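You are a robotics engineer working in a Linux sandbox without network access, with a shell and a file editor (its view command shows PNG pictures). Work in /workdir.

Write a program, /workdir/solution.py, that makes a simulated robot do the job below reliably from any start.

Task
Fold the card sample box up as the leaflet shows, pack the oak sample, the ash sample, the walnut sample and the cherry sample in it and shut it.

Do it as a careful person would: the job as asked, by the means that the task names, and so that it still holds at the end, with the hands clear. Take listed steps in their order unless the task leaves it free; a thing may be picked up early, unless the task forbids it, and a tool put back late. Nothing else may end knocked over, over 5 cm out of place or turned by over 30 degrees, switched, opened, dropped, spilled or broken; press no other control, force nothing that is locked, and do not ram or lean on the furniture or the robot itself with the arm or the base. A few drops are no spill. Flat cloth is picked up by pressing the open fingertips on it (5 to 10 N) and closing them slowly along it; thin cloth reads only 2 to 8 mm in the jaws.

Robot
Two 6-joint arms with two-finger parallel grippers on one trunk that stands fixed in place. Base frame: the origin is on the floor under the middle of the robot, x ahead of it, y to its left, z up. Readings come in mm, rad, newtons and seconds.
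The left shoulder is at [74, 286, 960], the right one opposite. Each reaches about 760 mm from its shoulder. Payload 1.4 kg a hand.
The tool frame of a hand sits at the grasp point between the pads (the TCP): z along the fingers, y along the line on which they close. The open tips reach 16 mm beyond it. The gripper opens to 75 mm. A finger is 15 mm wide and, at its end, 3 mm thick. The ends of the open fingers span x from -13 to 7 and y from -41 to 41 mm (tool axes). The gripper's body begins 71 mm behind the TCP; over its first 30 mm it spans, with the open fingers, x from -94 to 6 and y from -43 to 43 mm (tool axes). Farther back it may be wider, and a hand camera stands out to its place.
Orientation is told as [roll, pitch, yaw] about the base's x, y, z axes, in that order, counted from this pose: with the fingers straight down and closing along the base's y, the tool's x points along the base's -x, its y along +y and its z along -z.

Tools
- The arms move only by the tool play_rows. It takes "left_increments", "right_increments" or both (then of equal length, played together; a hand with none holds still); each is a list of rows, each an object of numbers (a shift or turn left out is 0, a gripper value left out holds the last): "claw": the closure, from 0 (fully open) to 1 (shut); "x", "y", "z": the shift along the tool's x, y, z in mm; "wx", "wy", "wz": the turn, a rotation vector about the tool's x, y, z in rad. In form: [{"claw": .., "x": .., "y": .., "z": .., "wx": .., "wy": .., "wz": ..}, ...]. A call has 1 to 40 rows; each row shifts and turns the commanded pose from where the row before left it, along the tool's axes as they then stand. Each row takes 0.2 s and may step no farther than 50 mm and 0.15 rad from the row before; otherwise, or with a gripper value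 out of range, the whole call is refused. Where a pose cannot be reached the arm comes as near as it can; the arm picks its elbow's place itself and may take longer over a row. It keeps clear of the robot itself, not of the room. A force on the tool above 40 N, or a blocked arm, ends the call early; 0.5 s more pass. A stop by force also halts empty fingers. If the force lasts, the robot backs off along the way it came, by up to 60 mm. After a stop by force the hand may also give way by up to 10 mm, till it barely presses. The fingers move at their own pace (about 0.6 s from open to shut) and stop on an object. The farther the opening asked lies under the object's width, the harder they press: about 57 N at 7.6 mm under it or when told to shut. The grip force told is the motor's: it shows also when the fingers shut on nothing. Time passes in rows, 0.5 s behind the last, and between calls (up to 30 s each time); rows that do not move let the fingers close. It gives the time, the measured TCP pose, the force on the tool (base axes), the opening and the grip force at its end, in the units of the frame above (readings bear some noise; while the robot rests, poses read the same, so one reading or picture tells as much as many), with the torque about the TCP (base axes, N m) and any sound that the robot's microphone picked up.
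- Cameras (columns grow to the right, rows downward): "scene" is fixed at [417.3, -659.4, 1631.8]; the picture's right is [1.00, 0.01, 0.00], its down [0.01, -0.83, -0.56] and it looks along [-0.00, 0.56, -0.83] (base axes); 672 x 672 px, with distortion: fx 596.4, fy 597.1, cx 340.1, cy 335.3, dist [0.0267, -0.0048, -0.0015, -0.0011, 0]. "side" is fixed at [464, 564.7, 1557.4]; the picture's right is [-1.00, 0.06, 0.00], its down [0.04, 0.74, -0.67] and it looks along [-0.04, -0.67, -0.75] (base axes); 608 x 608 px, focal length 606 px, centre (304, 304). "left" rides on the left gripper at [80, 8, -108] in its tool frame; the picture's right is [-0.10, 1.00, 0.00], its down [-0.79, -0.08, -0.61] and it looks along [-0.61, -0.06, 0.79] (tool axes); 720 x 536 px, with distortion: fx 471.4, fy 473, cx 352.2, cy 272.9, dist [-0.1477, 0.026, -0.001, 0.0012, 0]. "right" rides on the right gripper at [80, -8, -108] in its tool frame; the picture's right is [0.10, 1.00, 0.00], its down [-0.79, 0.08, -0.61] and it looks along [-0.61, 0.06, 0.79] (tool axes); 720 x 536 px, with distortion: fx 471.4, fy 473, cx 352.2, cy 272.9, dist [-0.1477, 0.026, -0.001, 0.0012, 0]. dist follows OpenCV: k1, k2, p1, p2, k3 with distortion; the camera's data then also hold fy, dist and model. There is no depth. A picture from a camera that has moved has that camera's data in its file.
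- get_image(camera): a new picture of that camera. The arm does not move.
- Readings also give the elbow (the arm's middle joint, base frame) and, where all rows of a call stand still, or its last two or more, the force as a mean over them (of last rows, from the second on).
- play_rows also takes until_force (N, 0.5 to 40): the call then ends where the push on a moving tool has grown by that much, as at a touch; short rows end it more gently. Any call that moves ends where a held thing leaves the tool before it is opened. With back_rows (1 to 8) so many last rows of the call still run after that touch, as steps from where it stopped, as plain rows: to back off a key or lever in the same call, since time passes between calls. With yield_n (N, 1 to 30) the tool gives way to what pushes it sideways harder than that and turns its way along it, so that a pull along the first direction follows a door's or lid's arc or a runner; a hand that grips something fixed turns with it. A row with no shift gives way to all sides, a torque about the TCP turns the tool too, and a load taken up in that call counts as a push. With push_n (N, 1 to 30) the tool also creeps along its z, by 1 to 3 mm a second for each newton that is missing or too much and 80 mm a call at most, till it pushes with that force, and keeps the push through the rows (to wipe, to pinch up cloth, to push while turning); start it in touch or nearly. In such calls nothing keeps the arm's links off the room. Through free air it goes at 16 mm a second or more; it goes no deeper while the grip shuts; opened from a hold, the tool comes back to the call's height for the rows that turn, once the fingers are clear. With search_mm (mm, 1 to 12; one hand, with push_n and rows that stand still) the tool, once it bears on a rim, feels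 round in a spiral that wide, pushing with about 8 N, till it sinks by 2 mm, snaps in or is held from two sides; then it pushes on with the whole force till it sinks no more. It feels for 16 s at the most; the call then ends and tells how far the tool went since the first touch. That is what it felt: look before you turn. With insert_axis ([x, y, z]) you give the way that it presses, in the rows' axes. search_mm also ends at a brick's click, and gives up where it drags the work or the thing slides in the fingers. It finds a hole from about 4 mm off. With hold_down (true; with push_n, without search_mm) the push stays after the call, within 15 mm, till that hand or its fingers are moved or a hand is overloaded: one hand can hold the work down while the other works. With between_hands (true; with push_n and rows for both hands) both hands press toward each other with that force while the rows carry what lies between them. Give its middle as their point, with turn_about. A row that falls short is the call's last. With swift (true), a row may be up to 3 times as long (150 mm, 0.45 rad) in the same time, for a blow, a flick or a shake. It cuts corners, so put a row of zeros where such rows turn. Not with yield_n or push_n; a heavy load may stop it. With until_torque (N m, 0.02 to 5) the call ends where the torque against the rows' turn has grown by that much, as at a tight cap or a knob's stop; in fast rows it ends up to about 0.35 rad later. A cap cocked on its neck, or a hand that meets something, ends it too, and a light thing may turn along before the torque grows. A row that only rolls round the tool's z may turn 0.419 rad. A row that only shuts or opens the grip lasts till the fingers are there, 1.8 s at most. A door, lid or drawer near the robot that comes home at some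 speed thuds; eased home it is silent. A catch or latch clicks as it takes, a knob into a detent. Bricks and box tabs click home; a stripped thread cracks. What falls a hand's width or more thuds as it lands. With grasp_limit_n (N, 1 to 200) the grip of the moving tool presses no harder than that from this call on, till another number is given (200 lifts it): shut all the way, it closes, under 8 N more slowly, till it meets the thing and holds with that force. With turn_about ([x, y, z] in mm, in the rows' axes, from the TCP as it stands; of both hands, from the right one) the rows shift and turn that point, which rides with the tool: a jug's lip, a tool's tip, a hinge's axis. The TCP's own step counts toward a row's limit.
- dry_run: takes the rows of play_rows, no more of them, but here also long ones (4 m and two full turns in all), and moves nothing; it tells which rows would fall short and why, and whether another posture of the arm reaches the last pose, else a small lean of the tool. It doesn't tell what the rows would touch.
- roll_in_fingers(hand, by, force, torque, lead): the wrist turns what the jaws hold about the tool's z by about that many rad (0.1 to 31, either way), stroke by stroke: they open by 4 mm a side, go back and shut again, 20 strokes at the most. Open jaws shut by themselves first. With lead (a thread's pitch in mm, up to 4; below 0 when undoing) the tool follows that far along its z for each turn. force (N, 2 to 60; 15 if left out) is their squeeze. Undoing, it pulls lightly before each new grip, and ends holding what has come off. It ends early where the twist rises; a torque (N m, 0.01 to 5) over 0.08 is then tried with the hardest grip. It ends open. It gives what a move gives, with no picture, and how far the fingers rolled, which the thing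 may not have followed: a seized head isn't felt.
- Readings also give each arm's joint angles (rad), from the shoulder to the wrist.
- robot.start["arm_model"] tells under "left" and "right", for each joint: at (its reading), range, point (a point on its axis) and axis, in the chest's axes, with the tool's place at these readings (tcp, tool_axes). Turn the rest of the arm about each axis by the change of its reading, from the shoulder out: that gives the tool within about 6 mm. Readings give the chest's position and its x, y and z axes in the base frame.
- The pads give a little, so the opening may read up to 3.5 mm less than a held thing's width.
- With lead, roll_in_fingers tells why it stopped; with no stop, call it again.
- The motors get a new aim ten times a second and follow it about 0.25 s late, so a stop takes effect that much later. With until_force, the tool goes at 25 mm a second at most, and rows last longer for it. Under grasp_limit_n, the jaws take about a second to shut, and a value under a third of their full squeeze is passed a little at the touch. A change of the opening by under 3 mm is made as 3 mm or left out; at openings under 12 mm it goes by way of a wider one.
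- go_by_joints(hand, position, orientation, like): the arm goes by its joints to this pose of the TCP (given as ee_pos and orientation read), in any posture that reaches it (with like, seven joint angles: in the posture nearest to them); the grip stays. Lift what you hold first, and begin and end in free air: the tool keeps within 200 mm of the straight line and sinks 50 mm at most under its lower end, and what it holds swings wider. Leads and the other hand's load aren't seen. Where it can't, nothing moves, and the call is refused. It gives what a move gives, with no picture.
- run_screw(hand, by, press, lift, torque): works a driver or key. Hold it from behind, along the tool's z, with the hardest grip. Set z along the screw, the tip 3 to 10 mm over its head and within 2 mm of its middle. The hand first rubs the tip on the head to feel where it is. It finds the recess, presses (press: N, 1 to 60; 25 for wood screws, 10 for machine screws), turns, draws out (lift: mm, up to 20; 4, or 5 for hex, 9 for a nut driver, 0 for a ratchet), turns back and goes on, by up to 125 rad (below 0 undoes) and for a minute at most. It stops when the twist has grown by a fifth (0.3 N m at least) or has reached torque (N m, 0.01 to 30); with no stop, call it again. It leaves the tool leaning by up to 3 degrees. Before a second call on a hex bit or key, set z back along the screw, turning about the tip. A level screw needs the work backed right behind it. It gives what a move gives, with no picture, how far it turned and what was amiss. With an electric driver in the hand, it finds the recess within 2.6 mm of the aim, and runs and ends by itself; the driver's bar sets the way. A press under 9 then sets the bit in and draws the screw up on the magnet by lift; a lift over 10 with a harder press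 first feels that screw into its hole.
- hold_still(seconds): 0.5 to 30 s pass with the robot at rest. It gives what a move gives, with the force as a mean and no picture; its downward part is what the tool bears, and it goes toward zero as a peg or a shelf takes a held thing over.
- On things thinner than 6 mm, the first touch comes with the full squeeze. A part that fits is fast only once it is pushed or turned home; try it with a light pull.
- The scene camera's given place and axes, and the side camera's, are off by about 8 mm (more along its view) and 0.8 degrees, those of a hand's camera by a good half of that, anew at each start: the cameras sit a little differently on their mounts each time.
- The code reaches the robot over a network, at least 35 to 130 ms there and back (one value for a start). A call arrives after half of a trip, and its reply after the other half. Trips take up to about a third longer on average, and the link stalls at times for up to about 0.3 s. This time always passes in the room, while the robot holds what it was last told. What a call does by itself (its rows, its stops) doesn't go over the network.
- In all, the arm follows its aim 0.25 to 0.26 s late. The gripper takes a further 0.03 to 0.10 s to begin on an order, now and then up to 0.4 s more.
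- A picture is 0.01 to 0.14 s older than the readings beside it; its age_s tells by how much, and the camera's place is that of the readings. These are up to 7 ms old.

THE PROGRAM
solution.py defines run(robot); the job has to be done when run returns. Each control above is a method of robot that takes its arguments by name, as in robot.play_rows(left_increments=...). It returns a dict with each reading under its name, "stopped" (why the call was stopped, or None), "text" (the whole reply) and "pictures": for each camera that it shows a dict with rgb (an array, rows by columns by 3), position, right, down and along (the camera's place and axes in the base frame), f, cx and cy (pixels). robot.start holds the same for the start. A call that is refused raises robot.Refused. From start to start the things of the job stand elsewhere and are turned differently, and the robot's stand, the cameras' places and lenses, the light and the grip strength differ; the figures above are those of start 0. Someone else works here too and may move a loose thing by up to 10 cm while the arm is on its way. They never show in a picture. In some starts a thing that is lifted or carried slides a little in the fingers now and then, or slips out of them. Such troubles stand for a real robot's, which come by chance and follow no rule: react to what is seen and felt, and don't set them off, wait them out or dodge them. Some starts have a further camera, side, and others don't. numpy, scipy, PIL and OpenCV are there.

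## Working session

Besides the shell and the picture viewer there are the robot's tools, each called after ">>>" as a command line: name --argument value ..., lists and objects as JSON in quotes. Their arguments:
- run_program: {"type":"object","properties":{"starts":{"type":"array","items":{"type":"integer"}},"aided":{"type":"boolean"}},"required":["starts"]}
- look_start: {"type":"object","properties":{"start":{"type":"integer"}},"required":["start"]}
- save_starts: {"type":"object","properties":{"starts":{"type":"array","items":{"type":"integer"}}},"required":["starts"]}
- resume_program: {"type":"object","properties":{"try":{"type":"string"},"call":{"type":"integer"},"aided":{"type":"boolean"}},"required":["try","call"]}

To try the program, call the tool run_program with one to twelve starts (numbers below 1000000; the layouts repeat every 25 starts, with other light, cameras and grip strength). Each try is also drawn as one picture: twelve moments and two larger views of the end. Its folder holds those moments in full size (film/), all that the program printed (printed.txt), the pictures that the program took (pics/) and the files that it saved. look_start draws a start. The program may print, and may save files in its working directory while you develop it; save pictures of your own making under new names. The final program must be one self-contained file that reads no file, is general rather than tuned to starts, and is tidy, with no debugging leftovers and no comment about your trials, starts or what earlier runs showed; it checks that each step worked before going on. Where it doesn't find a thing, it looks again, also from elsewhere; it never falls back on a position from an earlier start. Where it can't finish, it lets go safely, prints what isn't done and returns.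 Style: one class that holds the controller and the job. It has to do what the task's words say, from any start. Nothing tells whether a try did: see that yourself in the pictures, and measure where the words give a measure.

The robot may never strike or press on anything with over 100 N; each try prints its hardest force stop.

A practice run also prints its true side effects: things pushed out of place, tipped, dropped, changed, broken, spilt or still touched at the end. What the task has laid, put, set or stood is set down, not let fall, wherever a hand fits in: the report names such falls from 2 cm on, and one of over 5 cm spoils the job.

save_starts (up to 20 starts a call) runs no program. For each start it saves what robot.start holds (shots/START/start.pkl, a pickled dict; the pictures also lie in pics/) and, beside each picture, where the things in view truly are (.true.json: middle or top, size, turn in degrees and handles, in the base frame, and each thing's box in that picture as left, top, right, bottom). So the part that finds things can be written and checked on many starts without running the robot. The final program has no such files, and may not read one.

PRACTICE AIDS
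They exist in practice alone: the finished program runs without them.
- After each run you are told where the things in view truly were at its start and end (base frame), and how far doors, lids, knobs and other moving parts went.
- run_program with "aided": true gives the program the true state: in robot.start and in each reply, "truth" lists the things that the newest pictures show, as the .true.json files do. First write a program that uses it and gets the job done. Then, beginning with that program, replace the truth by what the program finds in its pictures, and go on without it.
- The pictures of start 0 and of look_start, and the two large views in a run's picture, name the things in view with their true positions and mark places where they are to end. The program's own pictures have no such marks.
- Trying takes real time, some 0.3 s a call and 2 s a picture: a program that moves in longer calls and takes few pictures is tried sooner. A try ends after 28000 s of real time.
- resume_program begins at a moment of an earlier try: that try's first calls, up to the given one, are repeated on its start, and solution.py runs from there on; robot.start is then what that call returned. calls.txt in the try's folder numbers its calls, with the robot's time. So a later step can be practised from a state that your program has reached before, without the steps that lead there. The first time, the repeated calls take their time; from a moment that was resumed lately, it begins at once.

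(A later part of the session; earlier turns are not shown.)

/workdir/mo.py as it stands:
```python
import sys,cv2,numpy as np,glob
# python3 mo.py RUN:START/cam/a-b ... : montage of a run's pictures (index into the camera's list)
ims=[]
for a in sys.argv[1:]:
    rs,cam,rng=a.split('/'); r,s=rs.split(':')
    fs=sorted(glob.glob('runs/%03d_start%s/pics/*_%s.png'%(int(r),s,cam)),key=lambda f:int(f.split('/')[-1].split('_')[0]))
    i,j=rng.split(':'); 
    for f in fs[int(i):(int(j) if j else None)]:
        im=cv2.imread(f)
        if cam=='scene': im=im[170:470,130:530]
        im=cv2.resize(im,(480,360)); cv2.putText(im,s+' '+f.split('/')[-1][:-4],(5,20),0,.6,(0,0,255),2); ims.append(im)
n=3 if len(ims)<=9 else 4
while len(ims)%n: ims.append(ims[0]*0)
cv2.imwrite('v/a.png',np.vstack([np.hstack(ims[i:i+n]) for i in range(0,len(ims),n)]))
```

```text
truly, parts that move: card sample box left front ear turns from 90 (shut) to 0 (open) degrees: -0 at the start, -31.6 to 158.3 on the way, 89.6 at the end; card sample box left lid wing turns from 90 (shut) to 0 (open) degrees: 0 at the start, 0 to 0 on the way, 0 at the end; card sample box left back ear turns from 90 (shut) to 0 (open) degrees: 0 at the start, -31.6 to 158.9 on the way, 89.4 at the end; card sample box left side turns from 90 (shut) to 0 (open) degrees: 0 at the start, 0 to 147.9 on the way, 89.5 at the end; card sample box lid turns from 90 (shut) to 0 (open) degrees: 0 at the start, 0 to 0.5 on the way, -0 at the end; card sample box front wall turns from 90 (shut) to 0 (open) degrees: -0 at the start, -0.1 to 90.8 on the way, 89.4 at the end; card sample box wall top turns from 90 (shut) to 0 (open) degrees: -0 at the start, -0.5 to 91.7 on the way, 90.4 at the end; card sample box back wall turns from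 90 (shut) to 0 (open) degrees: -0 at the start, -0.6 to 1.8 on the way, 0 at the end
rolling the inner wall in

start 0: the program ran to its end; ended at 2404 s after 1284 calls; force stops 0; side effects: none; picture: runs/066_start0/film.png
truly, at the start (base frame, mm): card sample box middle [395.0, -117.0, 741.0], turned -24.0 degrees; oak sample middle [530.0, -312.0, 748.0], turned 42.0 degrees; card sample box inside top [396.0, -116.0, 743.0], turned -24.0 degrees; ash sample middle [514.0, -468.0, 748.0], turned -172.0 degrees; walnut sample middle [365.0, 234.0, 748.0], turned -86.0 degrees; cherry sample middle [460.0, 254.0, 748.0], turned -89.0 degrees; card sample box left back ear middle [329.0, 21.0, 741.0], turned to 0.0 degrees (shut 90.0, open 0.0); card sample box left lid wing middle [379.0, 108.0, 741.0], turned to 0.0 degrees (shut 90.0, open 0.0); card sample box left side middle [289.0, -71.0, 741.0], turned to 0.0 degrees (shut 90.0, open 0.0); card sample box back wall middle [435.0, -25.0, 741.0], turned to -0.0 degrees (shut 90.0, open 0.0); card sample box lid middle [474.0, 62.0, 741.0], turned to 0.0 degrees (shut 90.0, open 0.0); card sample box left front ear middle [248.0, -165.0, 741.0], turned to -0.0 degrees (shut 90.0, open 0.0); card sample box lid flap middle [510.0, 146.0, 741.0], turned to 0.0 degrees (shut 90.0, open 0.0); card sample box front wall middle [354.0, -210.0, 741.0], turned to -0.0 degrees (shut 90.0, open 0.0); card sample box inner wall middle [332.0, -259.0, 741.0], turned to 0.0 degrees (shut 90.0, open 0.0); card sample box right back ear middle [541.0, -72.0, 741.0], turned to 0.0 degrees (shut 90.0, open 0.0)
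truly, at the end (base frame, mm): card sample box middle [421.0, -103.0, 741.0], turned 5.0 degrees; oak sample middle [463.0, -126.0, 751.0], turned -84.0 degrees; card sample box inside top [421.0, -101.0, 743.0], turned 5.0 degrees; ash sample middle [385.0, -129.0, 751.0], turned -85.0 degrees; walnut sample middle [420.0, 390.0, 748.0], turned -78.0 degrees; card sample box wall top middle [427.0, -176.0, 790.0], turned to 88.5 degrees (shut 90.0, open 0.0); card sample box front wall middle [428.0, -179.0, 766.0], turned to 89.4 degrees (shut 90.0, open 0.0); card sample box left front ear middle [365.0, -181.0, 766.0], turned to 89.6 degrees (shut 90.0, open 0.0); card sample box inner wall middle [427.0, -172.0, 766.0], turned to 90.7 degrees (shut 90.0, open 0.0); card sample box lid flap middle [427.0, -168.0, 763.0], turned to 84.6 degrees (shut 90.0, open 0.0); card sample box right front ear middle [489.0, -171.0, 766.0], turned to 89.6 degrees (shut 90.0, open 0.0); card sample box lid middle [421.0, -96.0, 786.0], turned to 95.1 degrees (shut 90.0, open 0.0); card sample box left side middle [330.0, -110.0, 766.0], turned to 89.7 degrees (shut 90.0, open 0.0); card sample box left lid wing middle [336.0, -105.0, 768.0], turned to 96.1 degrees (shut 90.0, open 0.0); card sample box back wall middle [415.0, -25.0, 766.0], turned to 87.6 degrees (shut 90.0, open 0.0); card sample box left back ear middle [351.0, -35.0, 766.0], turned to 89.5 degrees (shut 90.0, open 0.0)
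truly, parts that move: card sample box left back ear turns from 90 (shut) to 0 (open) degrees: 0 at the start, -38.2 to 162.1 on the way, 89.5 at the end; card sample box left lid wing turns from 90 (shut) to 0 (open) degrees: 0 at the start, 0 to 167.8 on the way, 96.1 at the end; card sample box left side turns from 90 (shut) to 0 (open) degrees: 0 at the start, 0 to 149.7 on the way, 89.7 at the end; card sample box back wall turns from 90 (shut) to 0 (open) degrees: -0 at the start, -0.8 to 90.6 on the way, 87.6 at the end; card sample box lid turns from 90 (shut) to 0 (open) degrees: 0 at the start, -0.2 to 95.1 on the way, 95.1 at the end; card sample box left front ear turns from 90 (shut) to 0 (open) degrees: -0 at the start, -38.3 to 159.6 on the way, 89.6 at the end; card sample box lid flap turns from 90 (shut) to 0 (open) degrees: 0 at the start, 0 to 107.6 on the way, 84.6 at the end; card sample box front wall turns from 90 (shut) to 0 (open) degrees: -0 at the start, -0.1 to 93.3 on the way, 89.4 at the end
shutting the box

start 9: the program ran to its end; ended at 2250 s after 1179 calls; force stops 0; side effects: none; picture: runs/066_start9/film.png
truly, at the start (base frame, mm): card sample box middle [482.0, -110.0, 741.0], turned 35.0 degrees; oak sample middle [588.0, -423.0, 748.0], turned 10.0 degrees; card sample box inside top [482.0, -108.0, 743.0], turned 35.0 degrees; ash sample middle [497.0, -401.0, 748.0], turned -171.0 degrees; walnut sample middle [475.0, 310.0, 748.0], turned -111.0 degrees; cherry sample middle [527.0, 174.0, 748.0], turned 4.0 degrees; card sample box lid flap middle [319.0, 126.0, 741.0], turned to 0.0 degrees (shut 90.0, open 0.0); card sample box left front ear middle [446.0, -260.0, 741.0], turned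 to -0.0 degrees (shut 90.0, open 0.0); card sample box right lid wing middle [456.0, 114.0, 741.0], turned to 0.0 degrees (shut 90.0, open 0.0)
truly, at the end (base frame, mm): card sample box middle [421.0, -106.0, 741.0], turned 5.0 degrees; oak sample middle [467.0, -133.0, 751.0], turned -84.0 degrees; card sample box inside top [421.0, -104.0, 743.0], turned 5.0 degrees; ash sample middle [387.0, -136.0, 751.0], turned -85.0 degrees; walnut sample middle [382.0, -77.0, 751.0], turned -86.0 degrees; cherry sample middle [456.0, -76.0, 751.0], turned -86.0 degrees; card sample box wall top middle [428.0, -179.0, 790.0], turned to 87.5 degrees (shut 90.0, open 0.0); card sample box front wall middle [428.0, -183.0, 766.0], turned to 89.4 degrees (shut 90.0, open 0.0); card sample box inner wall middle [427.0, -176.0, 766.0], turned to 91.6 degrees (shut 90.0, open 0.0); card sample box left front ear middle [366.0, -185.0, 766.0], turned to 89.6 degrees (shut 90.0, open 0.0); card sample box lid flap middle [427.0, -171.0, 763.0], turned to 84.6 degrees (shut 90.0, open 0.0); card sample box right front ear middle [490.0, -174.0, 766.0], turned to 89.6 degrees (shut 90.0, open 0.0); card sample box lid middle [421.0, -99.0, 786.0], turned to 95.1 degrees (shut 90.0, open 0.0); card sample box left side middle [330.0, -114.0, 766.0], turned to 89.7 degrees (shut 90.0, open 0.0); card sample box left lid wing middle [336.0, -109.0, 768.0], turned to 95.3 degrees (shut 90.0, open 0.0); card sample box back wall middle [415.0, -29.0, 766.0], turned to 87.6 degrees (shut 90.0, open 0.0)
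truly, parts that move: card sample box lid flap turns from 90 (shut) to 0 (open) degrees: 0 at the start, 0 to 114.3 on the way, 84.6 at the end; card sample box left front ear turns from 90 (shut) to 0 (open) degrees: -0 at the start, -39 to 162.1 on the way, 89.6 at the end; card sample box right lid wing turns from 90 (shut) to 0 (open) degrees: 0 at the start, 0 to 167.2 on the way, 95.6 at the end; card sample box left side turns from 90 (shut) to 0 (open) degrees: 0 at the start, 0 to 149.9 on the way, 89.7 at the end; card sample box inner wall turns from 90 (shut) to 0 (open) degrees: 0 at the start, 0 to 136.3 on the way, 91.6 at the end; card sample box wall top turns from 90 (shut) to 0 (open) degrees: -0 at the start, -0.6 to 89.2 on the way, 87.5 at the end; card sample box left back ear turns from 90 (shut) to 0 (open) degrees: 0 at the start, -39 to 157.8 on the way, 89.5 at the end; card sample box front wall turns from 90 (shut) to 0 (open) degrees: -0 at the start, -0.1 to 90.7 on the way, 89.4 at the end
shutting the box

start 10: the program ran to its end; ended at 1622 s after 841 calls; force stops 0; side effects: none; picture: runs/066_start10/film.png
truly, at the start (base frame, mm): card sample box middle [463.0, -30.0, 741.0], turned -14.0 degrees; oak sample middle [412.0, -383.0, 748.0], turned -138.0 degrees; card sample box inside top [463.0, -28.0, 743.0], turned -14.0 degrees; ash sample middle [717.0, -310.0, 748.0], turned 111.0 degrees; walnut sample middle [605.0, 448.0, 748.0], turned -19.0 degrees; cherry sample middle [465.0, 336.0, 748.0], turned -115.0 degrees; card sample box left front ear middle [326.0, -101.0, 741.0], turned to -0.0 degrees (shut 90.0, open 0.0); card sample box left side middle [351.0, -1.0, 741.0],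 turned to 0.0 degrees (shut 90.0, open 0.0); card sample box front wall middle [438.0, -127.0, 741.0], turned to -0.0 degrees (shut 90.0, open 0.0); card sample box wall top middle [431.0, -154.0, 741.0], turned to -0.0 degrees (shut 90.0, open 0.0); card sample box left back ear middle [375.0, 96.0, 741.0], turned to 0.0 degrees (shut 90.0, open 0.0); card sample box inner wall middle [425.0, -180.0, 741.0], turned to 0.0 degrees (shut 90.0, open 0.0); card sample box left lid wing middle [409.0, 189.0, 741.0], turned to 0.0 degrees (shut 90.0, open 0.0); card sample box back wall middle [487.0, 68.0, 741.0], turned to -0.0 degrees (shut 90.0, open 0.0); card sample box lid middle [511.0, 161.0, 741.0], turned to 0.0 degrees (shut 90.0, open 0.0); card sample box right front ear middle [550.0, -157.0, 741.0], turned to -0.0 degrees (shut 90.0, open 0.0)
truly, at the end (base frame, mm): card sample box middle [435.0, -118.0, 742.0], turned 2.0 degrees; oak sample middle [351.0, -412.0, 748.0], turned -136.0 degrees; card sample box inside top [435.0, -116.0, 743.0], turned 2.0 degrees; ash sample middle [717.0, -310.0, 748.0], turned 111.0 degrees; walnut sample middle [605.0, 448.0, 748.0], turned -19.0 degrees; cherry sample middle [465.0, 336.0, 748.0], turned -115.0 degrees; card sample box wall top middle [438.0, -192.0, 790.0], turned to 89.1 degrees (shut 90.0, open 0.0); card sample box front wall middle [438.0, -195.0, 766.0], turned to 89.4 degrees (shut 90.0, open 0.0); card sample box lid flap middle [422.0, 169.0, 742.0], turned to 0.1 degrees (shut 90.0, open 0.0); card sample box inner wall middle [438.0, -188.0, 766.0], turned to 90.0 degrees (shut 90.0, open 0.0); card sample box left front ear middle [375.0, -194.0, 766.0], turned to 89.6 degrees (shut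 90.0, open 0.0); card sample box right front ear middle [500.0, -189.0, 766.0], turned to 89.6 degrees (shut 90.0, open 0.0); card sample box lid middle [426.0, 78.0, 741.0], turned to 0.0 degrees (shut 90.0, open 0.0); card sample box left lid wing middle [322.0, 77.0, 747.0], turned to 16.7 degrees (shut 90.0, open 0.0); card sample box left side middle [343.0, -122.0, 766.0], turned to 89.3 degrees (shut 90.0, open 0.0); card sample box right lid wing middle [531.0, 86.0, 742.0], turned to 0.1 degrees (shut 90.0, open 0.0)
truly, parts that move: card sample box left front ear turns from 90 (shut) to 0 (open) degrees: -0 at the start, -30.2 to 163.1 on the way, 89.6 at the end; card sample box left side turns from 90 (shut) to 0 (open) degrees: 0 at the start, 0 to 147.5 on the way, 89.3 at the end; card sample box front wall turns from 90 (shut) to 0 (open) degrees: -0 at the start, -0.2 to 92 on the way, 89.4 at the end; card sample box wall top turns from 90 (shut) to 0 (open) degrees: -0 at the start, -0.5 to 89.9 on the way, 89.1 at the end; card sample box left back ear turns from 90 (shut) to 0 (open) degrees: 0 at the start, -30.1 to 164.4 on the way, 90.8 at the end; card sample box inner wall turns from 90 (shut) to 0 (open) degrees: 0 at the start, 0 to 127.1 on the way, 90 at the end; card sample box left lid wing turns from 90 (shut) to 0 (open) degrees: 0 at the start, 0 to 41.9 on the way, 16.7 at the end; card sample box back wall turns from 90 (shut) to 0 (open) degrees: -0 at the start, -4.8 to 0.5 on the way, -0 at the end
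creasing the far wing

start 11: the program ran to its end; ended at 2508 s after 1400 calls; force stops 0; side effects: none; picture: runs/066_start11/film.png
truly, at the start (base frame, mm): card sample box middle [400.0, -243.0, 741.0], turned 44.0 degrees; oak sample middle [332.0, -466.0, 748.0], turned 78.0 degrees; card sample box inside top [399.0, -241.0, 743.0], turned 44.0 degrees; ash sample middle [571.0, -423.0, 748.0], turned -92.0 degrees; walnut sample middle [527.0, 228.0, 748.0], turned -2.0 degrees; cherry sample middle [548.0, 124.0, 748.0], turned 29.0 degrees; card sample box left front ear middle [388.0, -397.0, 741.0], turned to -0.0 degrees (shut 90.0, open 0.0); card sample box left side middle [317.0, -323.0, 741.0], turned to 0.0 degrees (shut 90.0, open 0.0); card sample box left back ear middle [247.0, -251.0, 741.0], turned to 0.0 degrees (shut 90.0, open 0.0); card sample box inner wall middle [508.0, -354.0, 741.0], turned to -0.0 degrees (shut 90.0, open 0.0); card sample box wall top middle [489.0, -335.0, 741.0], turned to -0.0 degrees (shut 90.0, open 0.0); card sample box front wall middle [470.0, -315.0, 741.0], turned to -0.0 degrees (shut 90.0, open 0.0)
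truly, at the end (base frame, mm): card sample box middle [390.0, -106.0, 741.0], turned 3.0 degrees; oak sample middle [430.0, -131.0, 751.0], turned 94.0 degrees; card sample box inside top [390.0, -104.0, 743.0], turned 3.0 degrees; ash sample middle [353.0, -135.0, 751.0], turned -87.0 degrees; cherry sample middle [426.0, -74.0, 751.0], turned 93.0 degrees; card sample box wall top middle [395.0, -179.0, 790.0], turned to 89.4 degrees (shut 90.0, open 0.0); card sample box front wall middle [395.0, -183.0, 766.0], turned to 89.4 degrees (shut 90.0, open 0.0); card sample box inner wall middle [394.0, -176.0, 766.0], turned to 89.7 degrees (shut 90.0, open 0.0); card sample box lid flap middle [394.0, -171.0, 763.0], turned to 84.6 degrees (shut 90.0, open 0.0); card sample box lid middle [390.0, -99.0, 786.0], turned to 95.0 degrees (shut 90.0, open 0.0); card sample box left side middle [299.0, -111.0, 766.0], turned to 89.7 degrees (shut 90.0, open 0.0); card sample box left lid wing middle [306.0, -106.0, 768.0], turned to 97.0 degrees (shut 90.0, open 0.0); card sample box back wall middle [386.0, -29.0, 766.0], turned to 87.6 degrees (shut 90.0, open 0.0); card sample box right lid wing middle [475.0, -96.0, 768.0], turned to 97.4 degrees (shut 90.0, open 0.0); card sample box right side middle [482.0, -101.0, 766.0], turned to 89.7 degrees (shut 90.0, open 0.0); card sample box left back ear middle [322.0, -36.0, 766.0], turned to 89.4 degrees (shut 90.0, open 0.0)
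truly, parts that move: card sample box left front ear turns from 90 (shut) to 0 (open) degrees: -0 at the start, -37.3 to 160.7 on the way, 89.6 at the end; card sample box left side turns from 90 (shut) to 0 (open) degrees: 0 at the start, 0 to 149.3 on the way, 89.7 at the end; card sample box left back ear turns from 90 (shut) to 0 (open) degrees: 0 at the start, -37.2 to 158.1 on the way, 89.4 at the end; card sample box inner wall turns from 90 (shut) to 0 (open) degrees: -0 at the start, -0 to 127.5 on the way, 89.7 at the end; card sample box wall top turns from 90 (shut) to 0 (open) degrees: -0 at the start, -0.3 to 90.4 on the way, 89.4 at the end; card sample box front wall turns from 90 (shut) to 0 (open) degrees: -0 at the start, -0.1 to 92.7 on the way, 89.4 at the end; card sample box back wall turns from 90 (shut) to 0 (open) degrees: -0 at the start, -0.1 to 90.5 on the way, 87.6 at the end; card sample box left lid wing turns from 90 (shut) to 0 (open) degrees: 0 at the start, 0 to 170 on the way, 97 at the end
shutting the box

start 13: the simulator could not run this start; take another

start 14: the program ran to its end; ended at 2303 s after 1198 calls; force stops 0; side effects: none; picture: runs/066_start14/film.png
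truly, at the start (base frame, mm): card sample box middle [466.0, -101.0, 741.0], turned 44.0 degrees; oak sample middle [475.0, -405.0, 748.0], turned 70.0 degrees; card sample box inside top [465.0, -100.0, 743.0], turned 44.0 degrees; ash sample middle [372.0, -536.0, 748.0], turned 75.0 degrees; walnut sample middle [528.0, 223.0, 748.0], turned 65.0 degrees; cherry sample middle [632.0, 124.0, 748.0], turned 76.0 degrees; card sample box left side middle [383.0, -182.0, 741.0], turned to 0.0 degrees (shut 90.0, open 0.0); card sample box left front ear middle [454.0, -255.0, 741.0], turned to -0.0 degrees (shut 90.0, open 0.0); card sample box left back ear middle [314.0, -110.0, 741.0], turned to 0.0 degrees (shut 90.0, open 0.0); card sample box front wall middle [536.0, -174.0, 741.0], turned to -0.0 degrees (shut 90.0, open 0.0); card sample box wall top middle [555.0, -193.0, 741.0], turned to -0.0 degrees (shut 90.0, open 0.0); card sample box left lid wing middle [252.0, -31.0, 741.0], turned to 0.0 degrees (shut 90.0, open 0.0); card sample box back wall middle [396.0, -29.0, 741.0], turned to -0.0 degrees (shut 90.0, open 0.0); card sample box inner wall middle [574.0, -213.0, 741.0], turned to -0.0 degrees (shut 90.0, open 0.0); card sample box lid flap middle [266.0, 105.0, 741.0], turned to 0.0 degrees (shut 90.0, open 0.0); card sample box right lid wing middle [403.0, 115.0, 741.0], turned to 0.0 degrees (shut 90.0, open 0.0)
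truly, at the end (base frame, mm): card sample box middle [429.0, -107.0, 741.0], turned 8.0 degrees; oak sample middle [471.0, -131.0, 751.0], turned 98.0 degrees; card sample box inside top [429.0, -105.0, 743.0], turned 8.0 degrees; ash sample middle [397.0, -136.0, 751.0], turned 98.0 degrees; walnut sample middle [386.0, -81.0, 751.0], turned 98.0 degrees; cherry sample middle [456.0, -71.0, 751.0], turned 97.0 degrees; card sample box wall top middle [439.0, -180.0, 790.0], turned to 88.5 degrees (shut 90.0, open 0.0); card sample box front wall middle [439.0, -183.0, 766.0], turned to 89.4 degrees (shut 90.0, open 0.0); card sample box inner wall middle [438.0, -176.0, 766.0], turned to 90.6 degrees (shut 90.0, open 0.0); card sample box lid flap middle [438.0, -171.0, 763.0], turned to 84.6 degrees (shut 90.0, open 0.0); card sample box lid middle [428.0, -100.0, 786.0], turned to 95.1 degrees (shut 90.0, open 0.0); card sample box left side middle [338.0, -119.0, 766.0], turned to 89.7 degrees (shut 90.0, open 0.0); card sample box left lid wing middle [344.0, -113.0, 768.0], turned to 97.1 degrees (shut 90.0, open 0.0); card sample box back wall middle [418.0, -30.0, 766.0], turned to 87.6 degrees (shut 90.0, open 0.0); card sample box left back ear middle [355.0, -43.0, 766.0], turned to 89.5 degrees (shut 90.0, open 0.0); card sample box right back ear middle [483.0, -25.0, 766.0], turned to 89.5 degrees (shut 90.0, open 0.0)
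truly, parts that move: card sample box left side turns from 90 (shut) to 0 (open) degrees: 0 at the start, 0 to 150.7 on the way, 89.7 at the end; card sample box left front ear turns from 90 (shut) to 0 (open) degrees: -0 at the start, -42.3 to 160.8 on the way, 89.6 at the end; card sample box left back ear turns from 90 (shut) to 0 (open) degrees: 0 at the start, -42.2 to 162.5 on the way, 89.5 at the end; card sample box front wall turns from 90 (shut) to 0 (open) degrees: -0 at the start, -0.1 to 92.8 on the way, 89.4 at the end; card sample box wall top turns from 90 (shut) to 0 (open) degrees: -0 at the start, -0.5 to 89.8 on the way, 88.5 at the end; card sample box left lid wing turns from 90 (shut) to 0 (open) degrees: 0 at the start, 0 to 170.1 on the way, 97.1 at the end; card sample box back wall turns from 90 (shut) to 0 (open) degrees: -0 at the start, -0.1 to 90.5 on the way, 87.6 at the end; card sample box inner wall turns from 90 (shut) to 0 (open) degrees: -0 at the start, -0 to 126.8 on the way, 90.6 at the end
shutting the box

start 15: the program ran to its end; ended at 2629 s after 1388 calls; force stops 1, the hardest at 51 N; side effects: none; picture: runs/066_start15/film.png
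truly, at the start (base frame, mm): card sample box middle [458.0, 7.0, 741.0], turned -28.0 degrees; oak sample middle [333.0, -243.0, 748.0], turned -31.0 degrees; card sample box inside top [459.0, 8.0, 743.0], turned -28.0 degrees; ash sample middle [532.0, -269.0, 748.0], turned -15.0 degrees; walnut sample middle [474.0, 372.0, 748.0], turned 8.0 degrees; cherry sample middle [439.0, 495.0, 748.0], turned 17.0 degrees; card sample box left front ear middle [308.0, -29.0, 741.0], turned to -0.0 degrees (shut 90.0, open 0.0); card sample box left back ear middle [403.0, 150.0, 741.0], turned to 0.0 degrees (shut 90.0, open 0.0); card sample box left lid wing middle [459.0, 232.0, 741.0], turned to 0.0 degrees (shut 90.0, open 0.0); card sample box inner wall middle [385.0, -130.0, 741.0], turned to 0.0 degrees (shut 90.0, open 0.0); card sample box wall top middle [398.0, -106.0, 741.0], turned to -0.0 degrees (shut 90.0, open 0.0); card sample box left side middle [356.0, 61.0, 741.0], turned to 0.0 degrees (shut 90.0, open 0.0); card sample box front wall middle [411.0, -82.0, 741.0], turned to -0.0 degrees (shut 90.0, open 0.0); card sample box back wall middle [505.0, 96.0, 741.0], turned to -0.0 degrees (shut 90.0, open 0.0); card sample box lid middle [550.0, 180.0, 741.0], turned to 0.0 degrees (shut 90.0, open 0.0); card sample box right front ear middle [512.0, -138.0, 741.0], turned to -0.0 degrees (shut 90.0, open 0.0)
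truly, at the end (base frame, mm): card sample box middle [453.0, -164.0, 741.0], turned 3.0 degrees; oak sample middle [492.0, -194.0, 751.0], turned -89.0 degrees; card sample box inside top [453.0, -162.0, 743.0], turned 3.0 degrees; ash sample middle [417.0, -198.0, 751.0], turned 95.0 degrees; walnut sample middle [414.0, -152.0, 751.0], turned -84.0 degrees; cherry sample middle [494.0, -147.0, 751.0], turned -92.0 degrees; card sample box wall top middle [457.0, -238.0, 790.0], turned to 87.1 degrees (shut 90.0, open 0.0); card sample box front wall middle [457.0, -241.0, 766.0], turned to 89.4 degrees (shut 90.0, open 0.0); card sample box inner wall middle [456.0, -234.0, 766.0], turned to 92.0 degrees (shut 90.0, open 0.0); card sample box lid flap middle [451.0, -110.0, 933.0], turned to 18.9 degrees (shut 90.0, open 0.0); card sample box left side middle [363.0, -168.0, 766.0], turned to 91.4 degrees (shut 90.0, open 0.0); card sample box left lid wing middle [363.0, -101.0, 846.0], turned to 89.6 degrees (shut 90.0, open 0.0); card sample box lid middle [450.0, -79.0, 848.0], turned to 54.3 degrees (shut 90.0, open 0.0); card sample box right side middle [544.0, -160.0, 766.0], turned to 91.5 degrees (shut 90.0, open 0.0); card sample box left back ear middle [386.0, -93.0, 765.0], turned to 88.3 degrees (shut 90.0, open 0.0); card sample box back wall middle [449.0, -73.0, 761.0], turned to 52.2 degrees (shut 90.0, open 0.0)
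truly, parts that move: card sample box left front ear turns from 90 (shut) to 0 (open) degrees: -0 at the start, -67.8 to 160.6 on the way, 89.6 at the end; card sample box left back ear turns from 90 (shut) to 0 (open) degrees: 0 at the start, -67.7 to 162.7 on the way, 88.3 at the end; card sample box left lid wing turns from 90 (shut) to 0 (open) degrees: 0 at the start, 0 to 166 on the way, 89.6 at the end; card sample box inner wall turns from 90 (shut) to 0 (open) degrees: 0 at the start, 0 to 131.4 on the way, 92 at the end; card sample box wall top turns from 90 (shut) to 0 (open) degrees: -0 at the start, -0.4 to 89.4 on the way, 87.1 at the end; card sample box left side turns from 90 (shut) to 0 (open) degrees: 0 at the start, 0 to 158.5 on the way, 91.4 at the end; card sample box front wall turns from 90 (shut) to 0 (open) degrees: -0 at the start, -0.1 to 91.9 on the way, 89.4 at the end; card sample box back wall turns from 90 (shut) to 0 (open) degrees: -0 at the start, -0.1 to 90.5 on the way, 52.2 at the end
shutting the box

start 16: the program ran to its end; ended at 2349 s after 1239 calls; force stops 0; side effects: none; picture: runs/066_start16/film.png
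truly, at the start (base frame, mm): card sample box middle [461.0, -120.0, 741.0], turned 138.0 degrees; oak sample middle [391.0, -466.0, 748.0], turned 53.0 degrees; card sample box inside top [460.0, -121.0, 743.0], turned 138.0 degrees; ash sample middle [557.0, -433.0, 748.0], turned -152.0 degrees; walnut sample middle [355.0, 116.0, 748.0], turned 178.0 degrees; cherry sample middle [472.0, 186.0, 748.0], turned -127.0 degrees; card sample box right side middle [375.0, -42.0, 741.0], turned to 0.0 degrees (shut 90.0, open 0.0); card sample box right back ear middle [308.0, -116.0, 741.0], turned to 0.0 degrees (shut 90.0, open 0.0); card sample box right front ear middle [444.0, 34.0, 741.0], turned to -0.0 degrees (shut 90.0, open 0.0); card sample box lid middle [329.0, -265.0, 741.0], turned to -0.0 degrees (shut 90.0, open 0.0); card sample box right lid wing middle [249.0, -196.0, 741.0], turned to 0.0 degrees (shut 90.0, open 0.0); card sample box back wall middle [393.0, -194.0, 741.0], turned to -0.0 degrees (shut 90.0, open 0.0); card sample box lid flap middle [267.0, -332.0, 741.0], turned to 0.0 degrees (shut 90.0, open 0.0); card sample box left lid wing middle [405.0, -338.0, 741.0], turned to 0.0 degrees (shut 90.0, open 0.0); card sample box left back ear middle [479.0, -272.0, 741.0], turned to 0.0 degrees (shut 90.0, open 0.0); card sample box front wall middle [529.0, -45.0, 741.0], turned to -0.0 degrees (shut 90.0, open 0.0)
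truly, at the end (base frame, mm): card sample box middle [427.0, 109.0, 741.0], turned 177.0 degrees; oak sample middle [465.0, 78.0, 751.0], turned 88.0 degrees; card sample box inside top [427.0, 108.0, 743.0], turned 177.0 degrees; ash sample middle [387.0, 81.0, 751.0], turned -93.0 degrees; walnut sample middle [388.0, 136.0, 751.0], turned 86.0 degrees; cherry sample middle [466.0, 135.0, 751.0], turned -94.0 degrees; card sample box wall top middle [431.0, 183.0, 790.0], turned to 88.2 degrees (shut 90.0, open 0.0); card sample box front wall middle [431.0, 186.0, 766.0], turned to 89.4 degrees (shut 90.0, open 0.0); card sample box inner wall middle [430.0, 179.0, 766.0], turned to 90.9 degrees (shut 90.0, open 0.0); card sample box right front ear middle [368.0, 186.0, 766.0], turned to 89.6 degrees (shut 90.0, open 0.0); card sample box lid flap middle [430.0, 174.0, 763.0], turned to 84.6 degrees (shut 90.0, open 0.0); card sample box left front ear middle [493.0, 180.0, 766.0], turned to 89.6 degrees (shut 90.0, open 0.0); card sample box lid middle [427.0, 102.0, 786.0], turned to 95.1 degrees (shut 90.0, open 0.0); card sample box right side middle [335.0, 114.0, 766.0], turned to 89.7 degrees (shut 90.0, open 0.0); card sample box right lid wing middle [342.0, 109.0, 768.0], turned to 95.5 degrees (shut 90.0, open 0.0); card sample box back wall middle [423.0, 32.0, 766.0], turned to 87.6 degrees (shut 90.0, open 0.0)
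truly, parts that move: card sample box right side turns from 90 (shut) to 0 (open) degrees: 0 at the start, 0 to 152.4 on the way, 89.7 at the end; card sample box right back ear turns from 90 (shut) to 0 (open) degrees: 0 at the start, -47.9 to 162.2 on the way, 89.5 at the end; card sample box right front ear turns from 90 (shut) to 0 (open) degrees: -0 at the start, -47.9 to 162.4 on the way, 89.6 at the end; card sample box lid turns from 90 (shut) to 0 (open) degrees: -0 at the start, -0.1 to 95.1 on the way, 95.1 at the end; card sample box right lid wing turns from 90 (shut) to 0 (open) degrees: 0 at the start, 0 to 166.4 on the way, 95.5 at the end; card sample box back wall turns from 90 (shut) to 0 (open) degrees: -0 at the start, -0.1 to 90.5 on the way, 87.6 at the end; card sample box lid flap turns from 90 (shut) to 0 (open) degrees: 0 at the start, 0 to 114.2 on the way, 84.6 at the end; card sample box left lid wing turns from 90 (shut) to 0 (open) degrees: 0 at the start, 0 to 166.4 on the way, 93.1 at the end
shutting the box

start 17: the simulator could not run this start; take another
```

```bash
cd /workdir && for s in 30 0; do echo "== $s"; tail -22 runs/066_start$s/log.txt | cut -c1-170; done; cat src/7_samples.py
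```

```text
== 30
  S 1279 cherry 0.36 err [28,12,-134] moved [27,12] False
  S 1281 cherry 0.83 err [0,0,0] moved [1,-3] True
  S 1289 cherry 0.33 err [27,-15,136] moved [27,-15] False
  S 1291 cherry 0.78 err [0,0,0] moved [1,-3] True
  S 1299 cherry 0.35 err [27,12,-134] moved [27,12] False
  S 1301 cherry 0.81 err [0,0,1] moved [1,-3] True
  S 1309 cherry 0.35 err [27,12,-134] moved [27,12] False
  S 1311 cherry 0.87 err [1,0,0] moved [2,-3] True
  S 1313 cherry 0.76 err [1,0,0] moved [0,0] True
1336 transfer> [7,7,2]  | SHARE 0.70 
  S 1340 walnut 0.80 err [-7,31,-180] moved [-5,28] False
  S 1348 walnut 0.63 err [-7,32,-180] moved [0,1] False
  S 1350 walnut 0.81 err [-7,29,-180] moved [-6,27] False
  S 1358 walnut 0.65 err [-8,31,-178] moved [-1,2] False
  S 1360 walnut 0.80 err [-6,29,179] moved [-5,26] False
  S 1362 walnut 0.87 err [0,3,1] moved [6,-26] False
  S 1364 walnut 0.87 err [1,2,1] moved [1,-1] True
  S 1366 walnut 0.68 err [0,1,0] moved [-1,-1] True
1391 transfer> [7,7,2]  | SHARE 0.68 
1458 shut> [8,1,1] bw=88 lid=95 flap=85 fbe=89 | SHARE 0.71 lid+6 flap-19 fbe-8 nbe+7
The box is folded, packed and shut.
calls 1458 real 4127 s cpu 290 s
== 0
894 pinch> [-1,6,0] flap=17 | 
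933 fold_wing> [2,8,1] Fw=86 | 
964 fold_wing> [1,8,1] Fw=95 | 
1007 fold_wing> [1,8,1] Nw=97 | 
1038 fold_flap> [1,8,1] flap=55 | 
1073 break_back> [1,9,1] bw=19 flap=49 | SHARE 0.72 
1110 raise_back> [1,9,1] bw=39 fbe=85 | fbe-7
  S 1113 oak 0.80 err [0,-1,-1] moved [-1,0] True
  S 1115 oak 0.76 err [0,0,-1] moved [0,1] True
1135 transfer> [1,9,1]  | fbe-6
  S 1139 ash 0.88 err [0,-2,0] moved [0,-4] True
  S 1141 ash 0.84 err [0,-2,0] moved [0,0] True
1166 transfer> [1,9,1]  | fbe-7
  S 1169 cherry 0.87 err [0,3,1] moved [-1,0] True
  S 1171 cherry 0.76 err [0,2,0] moved [0,-1] True
1194 transfer> [1,9,1]  | ERR [1.4 2.1 0.1] fbe-7
  S 1197 walnut 0.86 err [2,3,0] moved [1,0] True
  S 1199 walnut 0.76 err [1,3,1] moved [-1,0] True
1222 transfer> [1,9,1]  | fbe-7
1284 shut> [3,11,2] bw=88 lid=95 flap=85 fbe=90 | SHARE 0.68 flap-18 fbe-10 nbe+5
The box is folded, packed and shut.
calls 1284 real 3800 s cpu 214 s

    # ------------------------------------------------------------------ handling the samples

    @staticmethod
    def grasp(place, turn, lean, height=0, gap=None):
        """The jaws around a sample, the camera side `turn` from its label, the fingers leaning away from that."""
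        side = heading(place[2] + turn)
        point = np.r_[place[:2], TABLE + 3.5 + 6 * sin(lean) + height]
        return Way(tool_pose(point, -UP * cos(lean) - side * sin(lean), side), gap)

    def choose_grasp(self, hand, place, turns, leans):
        to_shoulder = self.arms[hand].points[0] - np.r_[place[:2], TABLE]
        for lean in leans:
            for turn in sorted(turns, key=lambda turn: -heading(place[2] + turn) @ to_shoulder):
                if self.reaches(hand, self.grasp(place, turn, lean), 2):
                    return turn, lean
        return None

    def hover(self, hand, wood, turns, leans):
        """Come down over a sample, following it until it lies where it is expected; give the grasp, if one reaches."""
        for _ in range(5):
            grasp = self.choose_grasp(hand, self.samples[wood], turns, leans)
            if grasp is None:
                break
            self.travel(hand, self.grasp(self.samples[wood], *grasp, 80, 75))
            if self.still_there(hand, wood, 0.74, (20, 15)):
                self.move({hand: self.grasp(self.samples[wood], *grasp, 28, 75)})
                if self.still_there(hand, wood, 0.55, (7, 8)):
                    return grasp
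        return None

    def still_there(self, hand, wood, likeness, tolerance):
        """Look for a sample with this hand; tell whether it lies within (mm, degrees) of where it was."""
        expected = self.samples[wood]
        score, place = self.spot(self.photo(hand), wood, expected[:2])
        if score < likeness:
            self.find_samples([wood])
            return False
        self.samples[wood] = place
        return size(place[:2] - expected[:2]) < tolerance[0] and abs(wrap(place[2] - expected[2])) < tolerance[1]

    def transfer(self, hand, wood, grasp, goal, floor=0):
        """Take a sample and set it down with the camera side as `goal` says."""
        place, (turn, lean) = self.samples[wood], grasp
        width, goal = SAMPLE[0 if turn % 180 else 1], goal - (0, 0, turn)

        def grips():
            return abs(self.read_gap(hand) - width) < 6

        self.servo({hand: self.grasp(place, *grasp, 28, 75)}, settle=2)
        self.servo({hand: self.grasp(place, *grasp, 0, 75)}, step=14, limit=6)
        self.move({hand: [self.grasp(place, *grasp, 0, 0)] * 6}, grasp_limit_n=200)
        self.way_back[hand] = self.grasp(place, *grasp)
        if grips():
            self.move({hand: self.grasp(place, *grasp, 35)}, step=12)
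        if grips():
            self.travel(hand, self.grasp(goal, *grasp, floor + 28))
        if not grips():
            raise RuntimeError(f'the {wood} sample is not in the jaws')
        self.servo({hand: self.grasp(goal, *grasp, floor + 24)})
        self.servo({hand: self.grasp(goal, *grasp, floor)}, step=8, settle=1)
        gap = width + (6 if floor else 16)
        del self.way_back[hand]
        self.move({hand: [self.grasp(goal, *grasp, floor, gap)] * 3 + [self.grasp(goal, *grasp, 75, gap)]})
        self.samples[wood] = np.r_[goal[:2], wrap(goal[2])]

    def room_at(self, point, places):
        """How far a point is from the ground that the box covers on its way through these places."""
        hull = cv2.convexHull(np.float32(np.concatenate([self.corners(place)[:, :2] for place in places])))
        return -cv2.pointPolygonTest(hull, tuple(map(float, point[:2])), True)

    def sweep(self):
        return [self.toward_home(part) for part in (0, 0.5, 1)]

    def set_aside(self, hand, wood):
        """Move a sample to a free spot near this hand's shoulder, clear of the box and of its working place."""
        grasp = self.hover(hand, wood, (0, 90, 180, 270), range(6, 43, 6))
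        if grasp is None:
            raise RuntimeError(f'the {wood} sample is out of reach')
        shoulder, sweep = self.arms[hand].points[0], self.sweep()
        others = np.array([place[:2] for other, place in self.samples.items() if other != wood])
        middle = np.array([420, 1.3 * shoulder[1]])
        for spot in sorted(self.grid(middle, (90, 120), 15)[..., :2].reshape(-1, 2), key=lambda spot: size(spot - middle)):
            goal = np.r_[spot, np.degrees(np.arctan2(*(shoulder[:2] - spot)[::-1]))]
            if (spot[0] > self.table_edge + 55 and size(others - spot).min() > 100 and self.room_at(spot, sweep) > 75
                    and self.reaches(hand, self.grasp(goal, 0, grasp[1]), 2)):
                self.transfer(hand, wood, grasp, goal)
                return
        raise RuntimeError(f'there is no free spot for the {wood} sample')

    def hand_for(self, wood):
        """Each hand sees to the two samples on its own side."""
        return 'left' if sorted(self.samples, key=lambda other: self.samples[other][1]).index(wood) > 1 else 'right'

    def make_room(self, wood):
        hand = self.hand_for(wood)

        def clear():
            place = self.samples[wood]
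            return self.room_at(place, self.sweep()) > 45 and self.room_at(place, [self.home]) > 65

        def check():
            self.find_samples([wood])

        self.step(f'moving the {wood} sample out of the way', clear, lambda _: self.set_aside(hand, wood), check)

    def pack(self, hand, wood, u):
        """Set a sample on the floor of the box, its long side across, in this hand's half."""
        v, lean = (-23, 8) if hand == self.front else (30, 21)

        def slot():
            return np.r_[carry(self.box_frame(), (u, v, 0))[:2], self.place[2] + 90 * self.mirror]

        def put_in(_):
            other = self.rear if hand == self.front else self.front
            self.travel(other, self.lookout(other, *LOOKOUTS[0]))
            grasp = self.hover(hand, wood, (0, 180), [lean])
            if grasp is None:
                self.set_aside(hand, wood)
            else:
                self.transfer(hand, wood, grasp, slot(), CARD)

        def check():
            if any(self.shows_label(view, slot()) for view in self.look() if view.camera in HANDS):
                self.packed.add(wood)
            else:
                self.find_samples([wood])

        self.step(f'packing the {wood} sample', lambda: wood in self.packed, put_in, check, tries=6)
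```

```bash
cd /workdir && python3 mo.py 66:0/right/-3: 66:0/scene/-3: 66:30/right/-3: 66:30/scene/-3:
```

```text
(no output)
```

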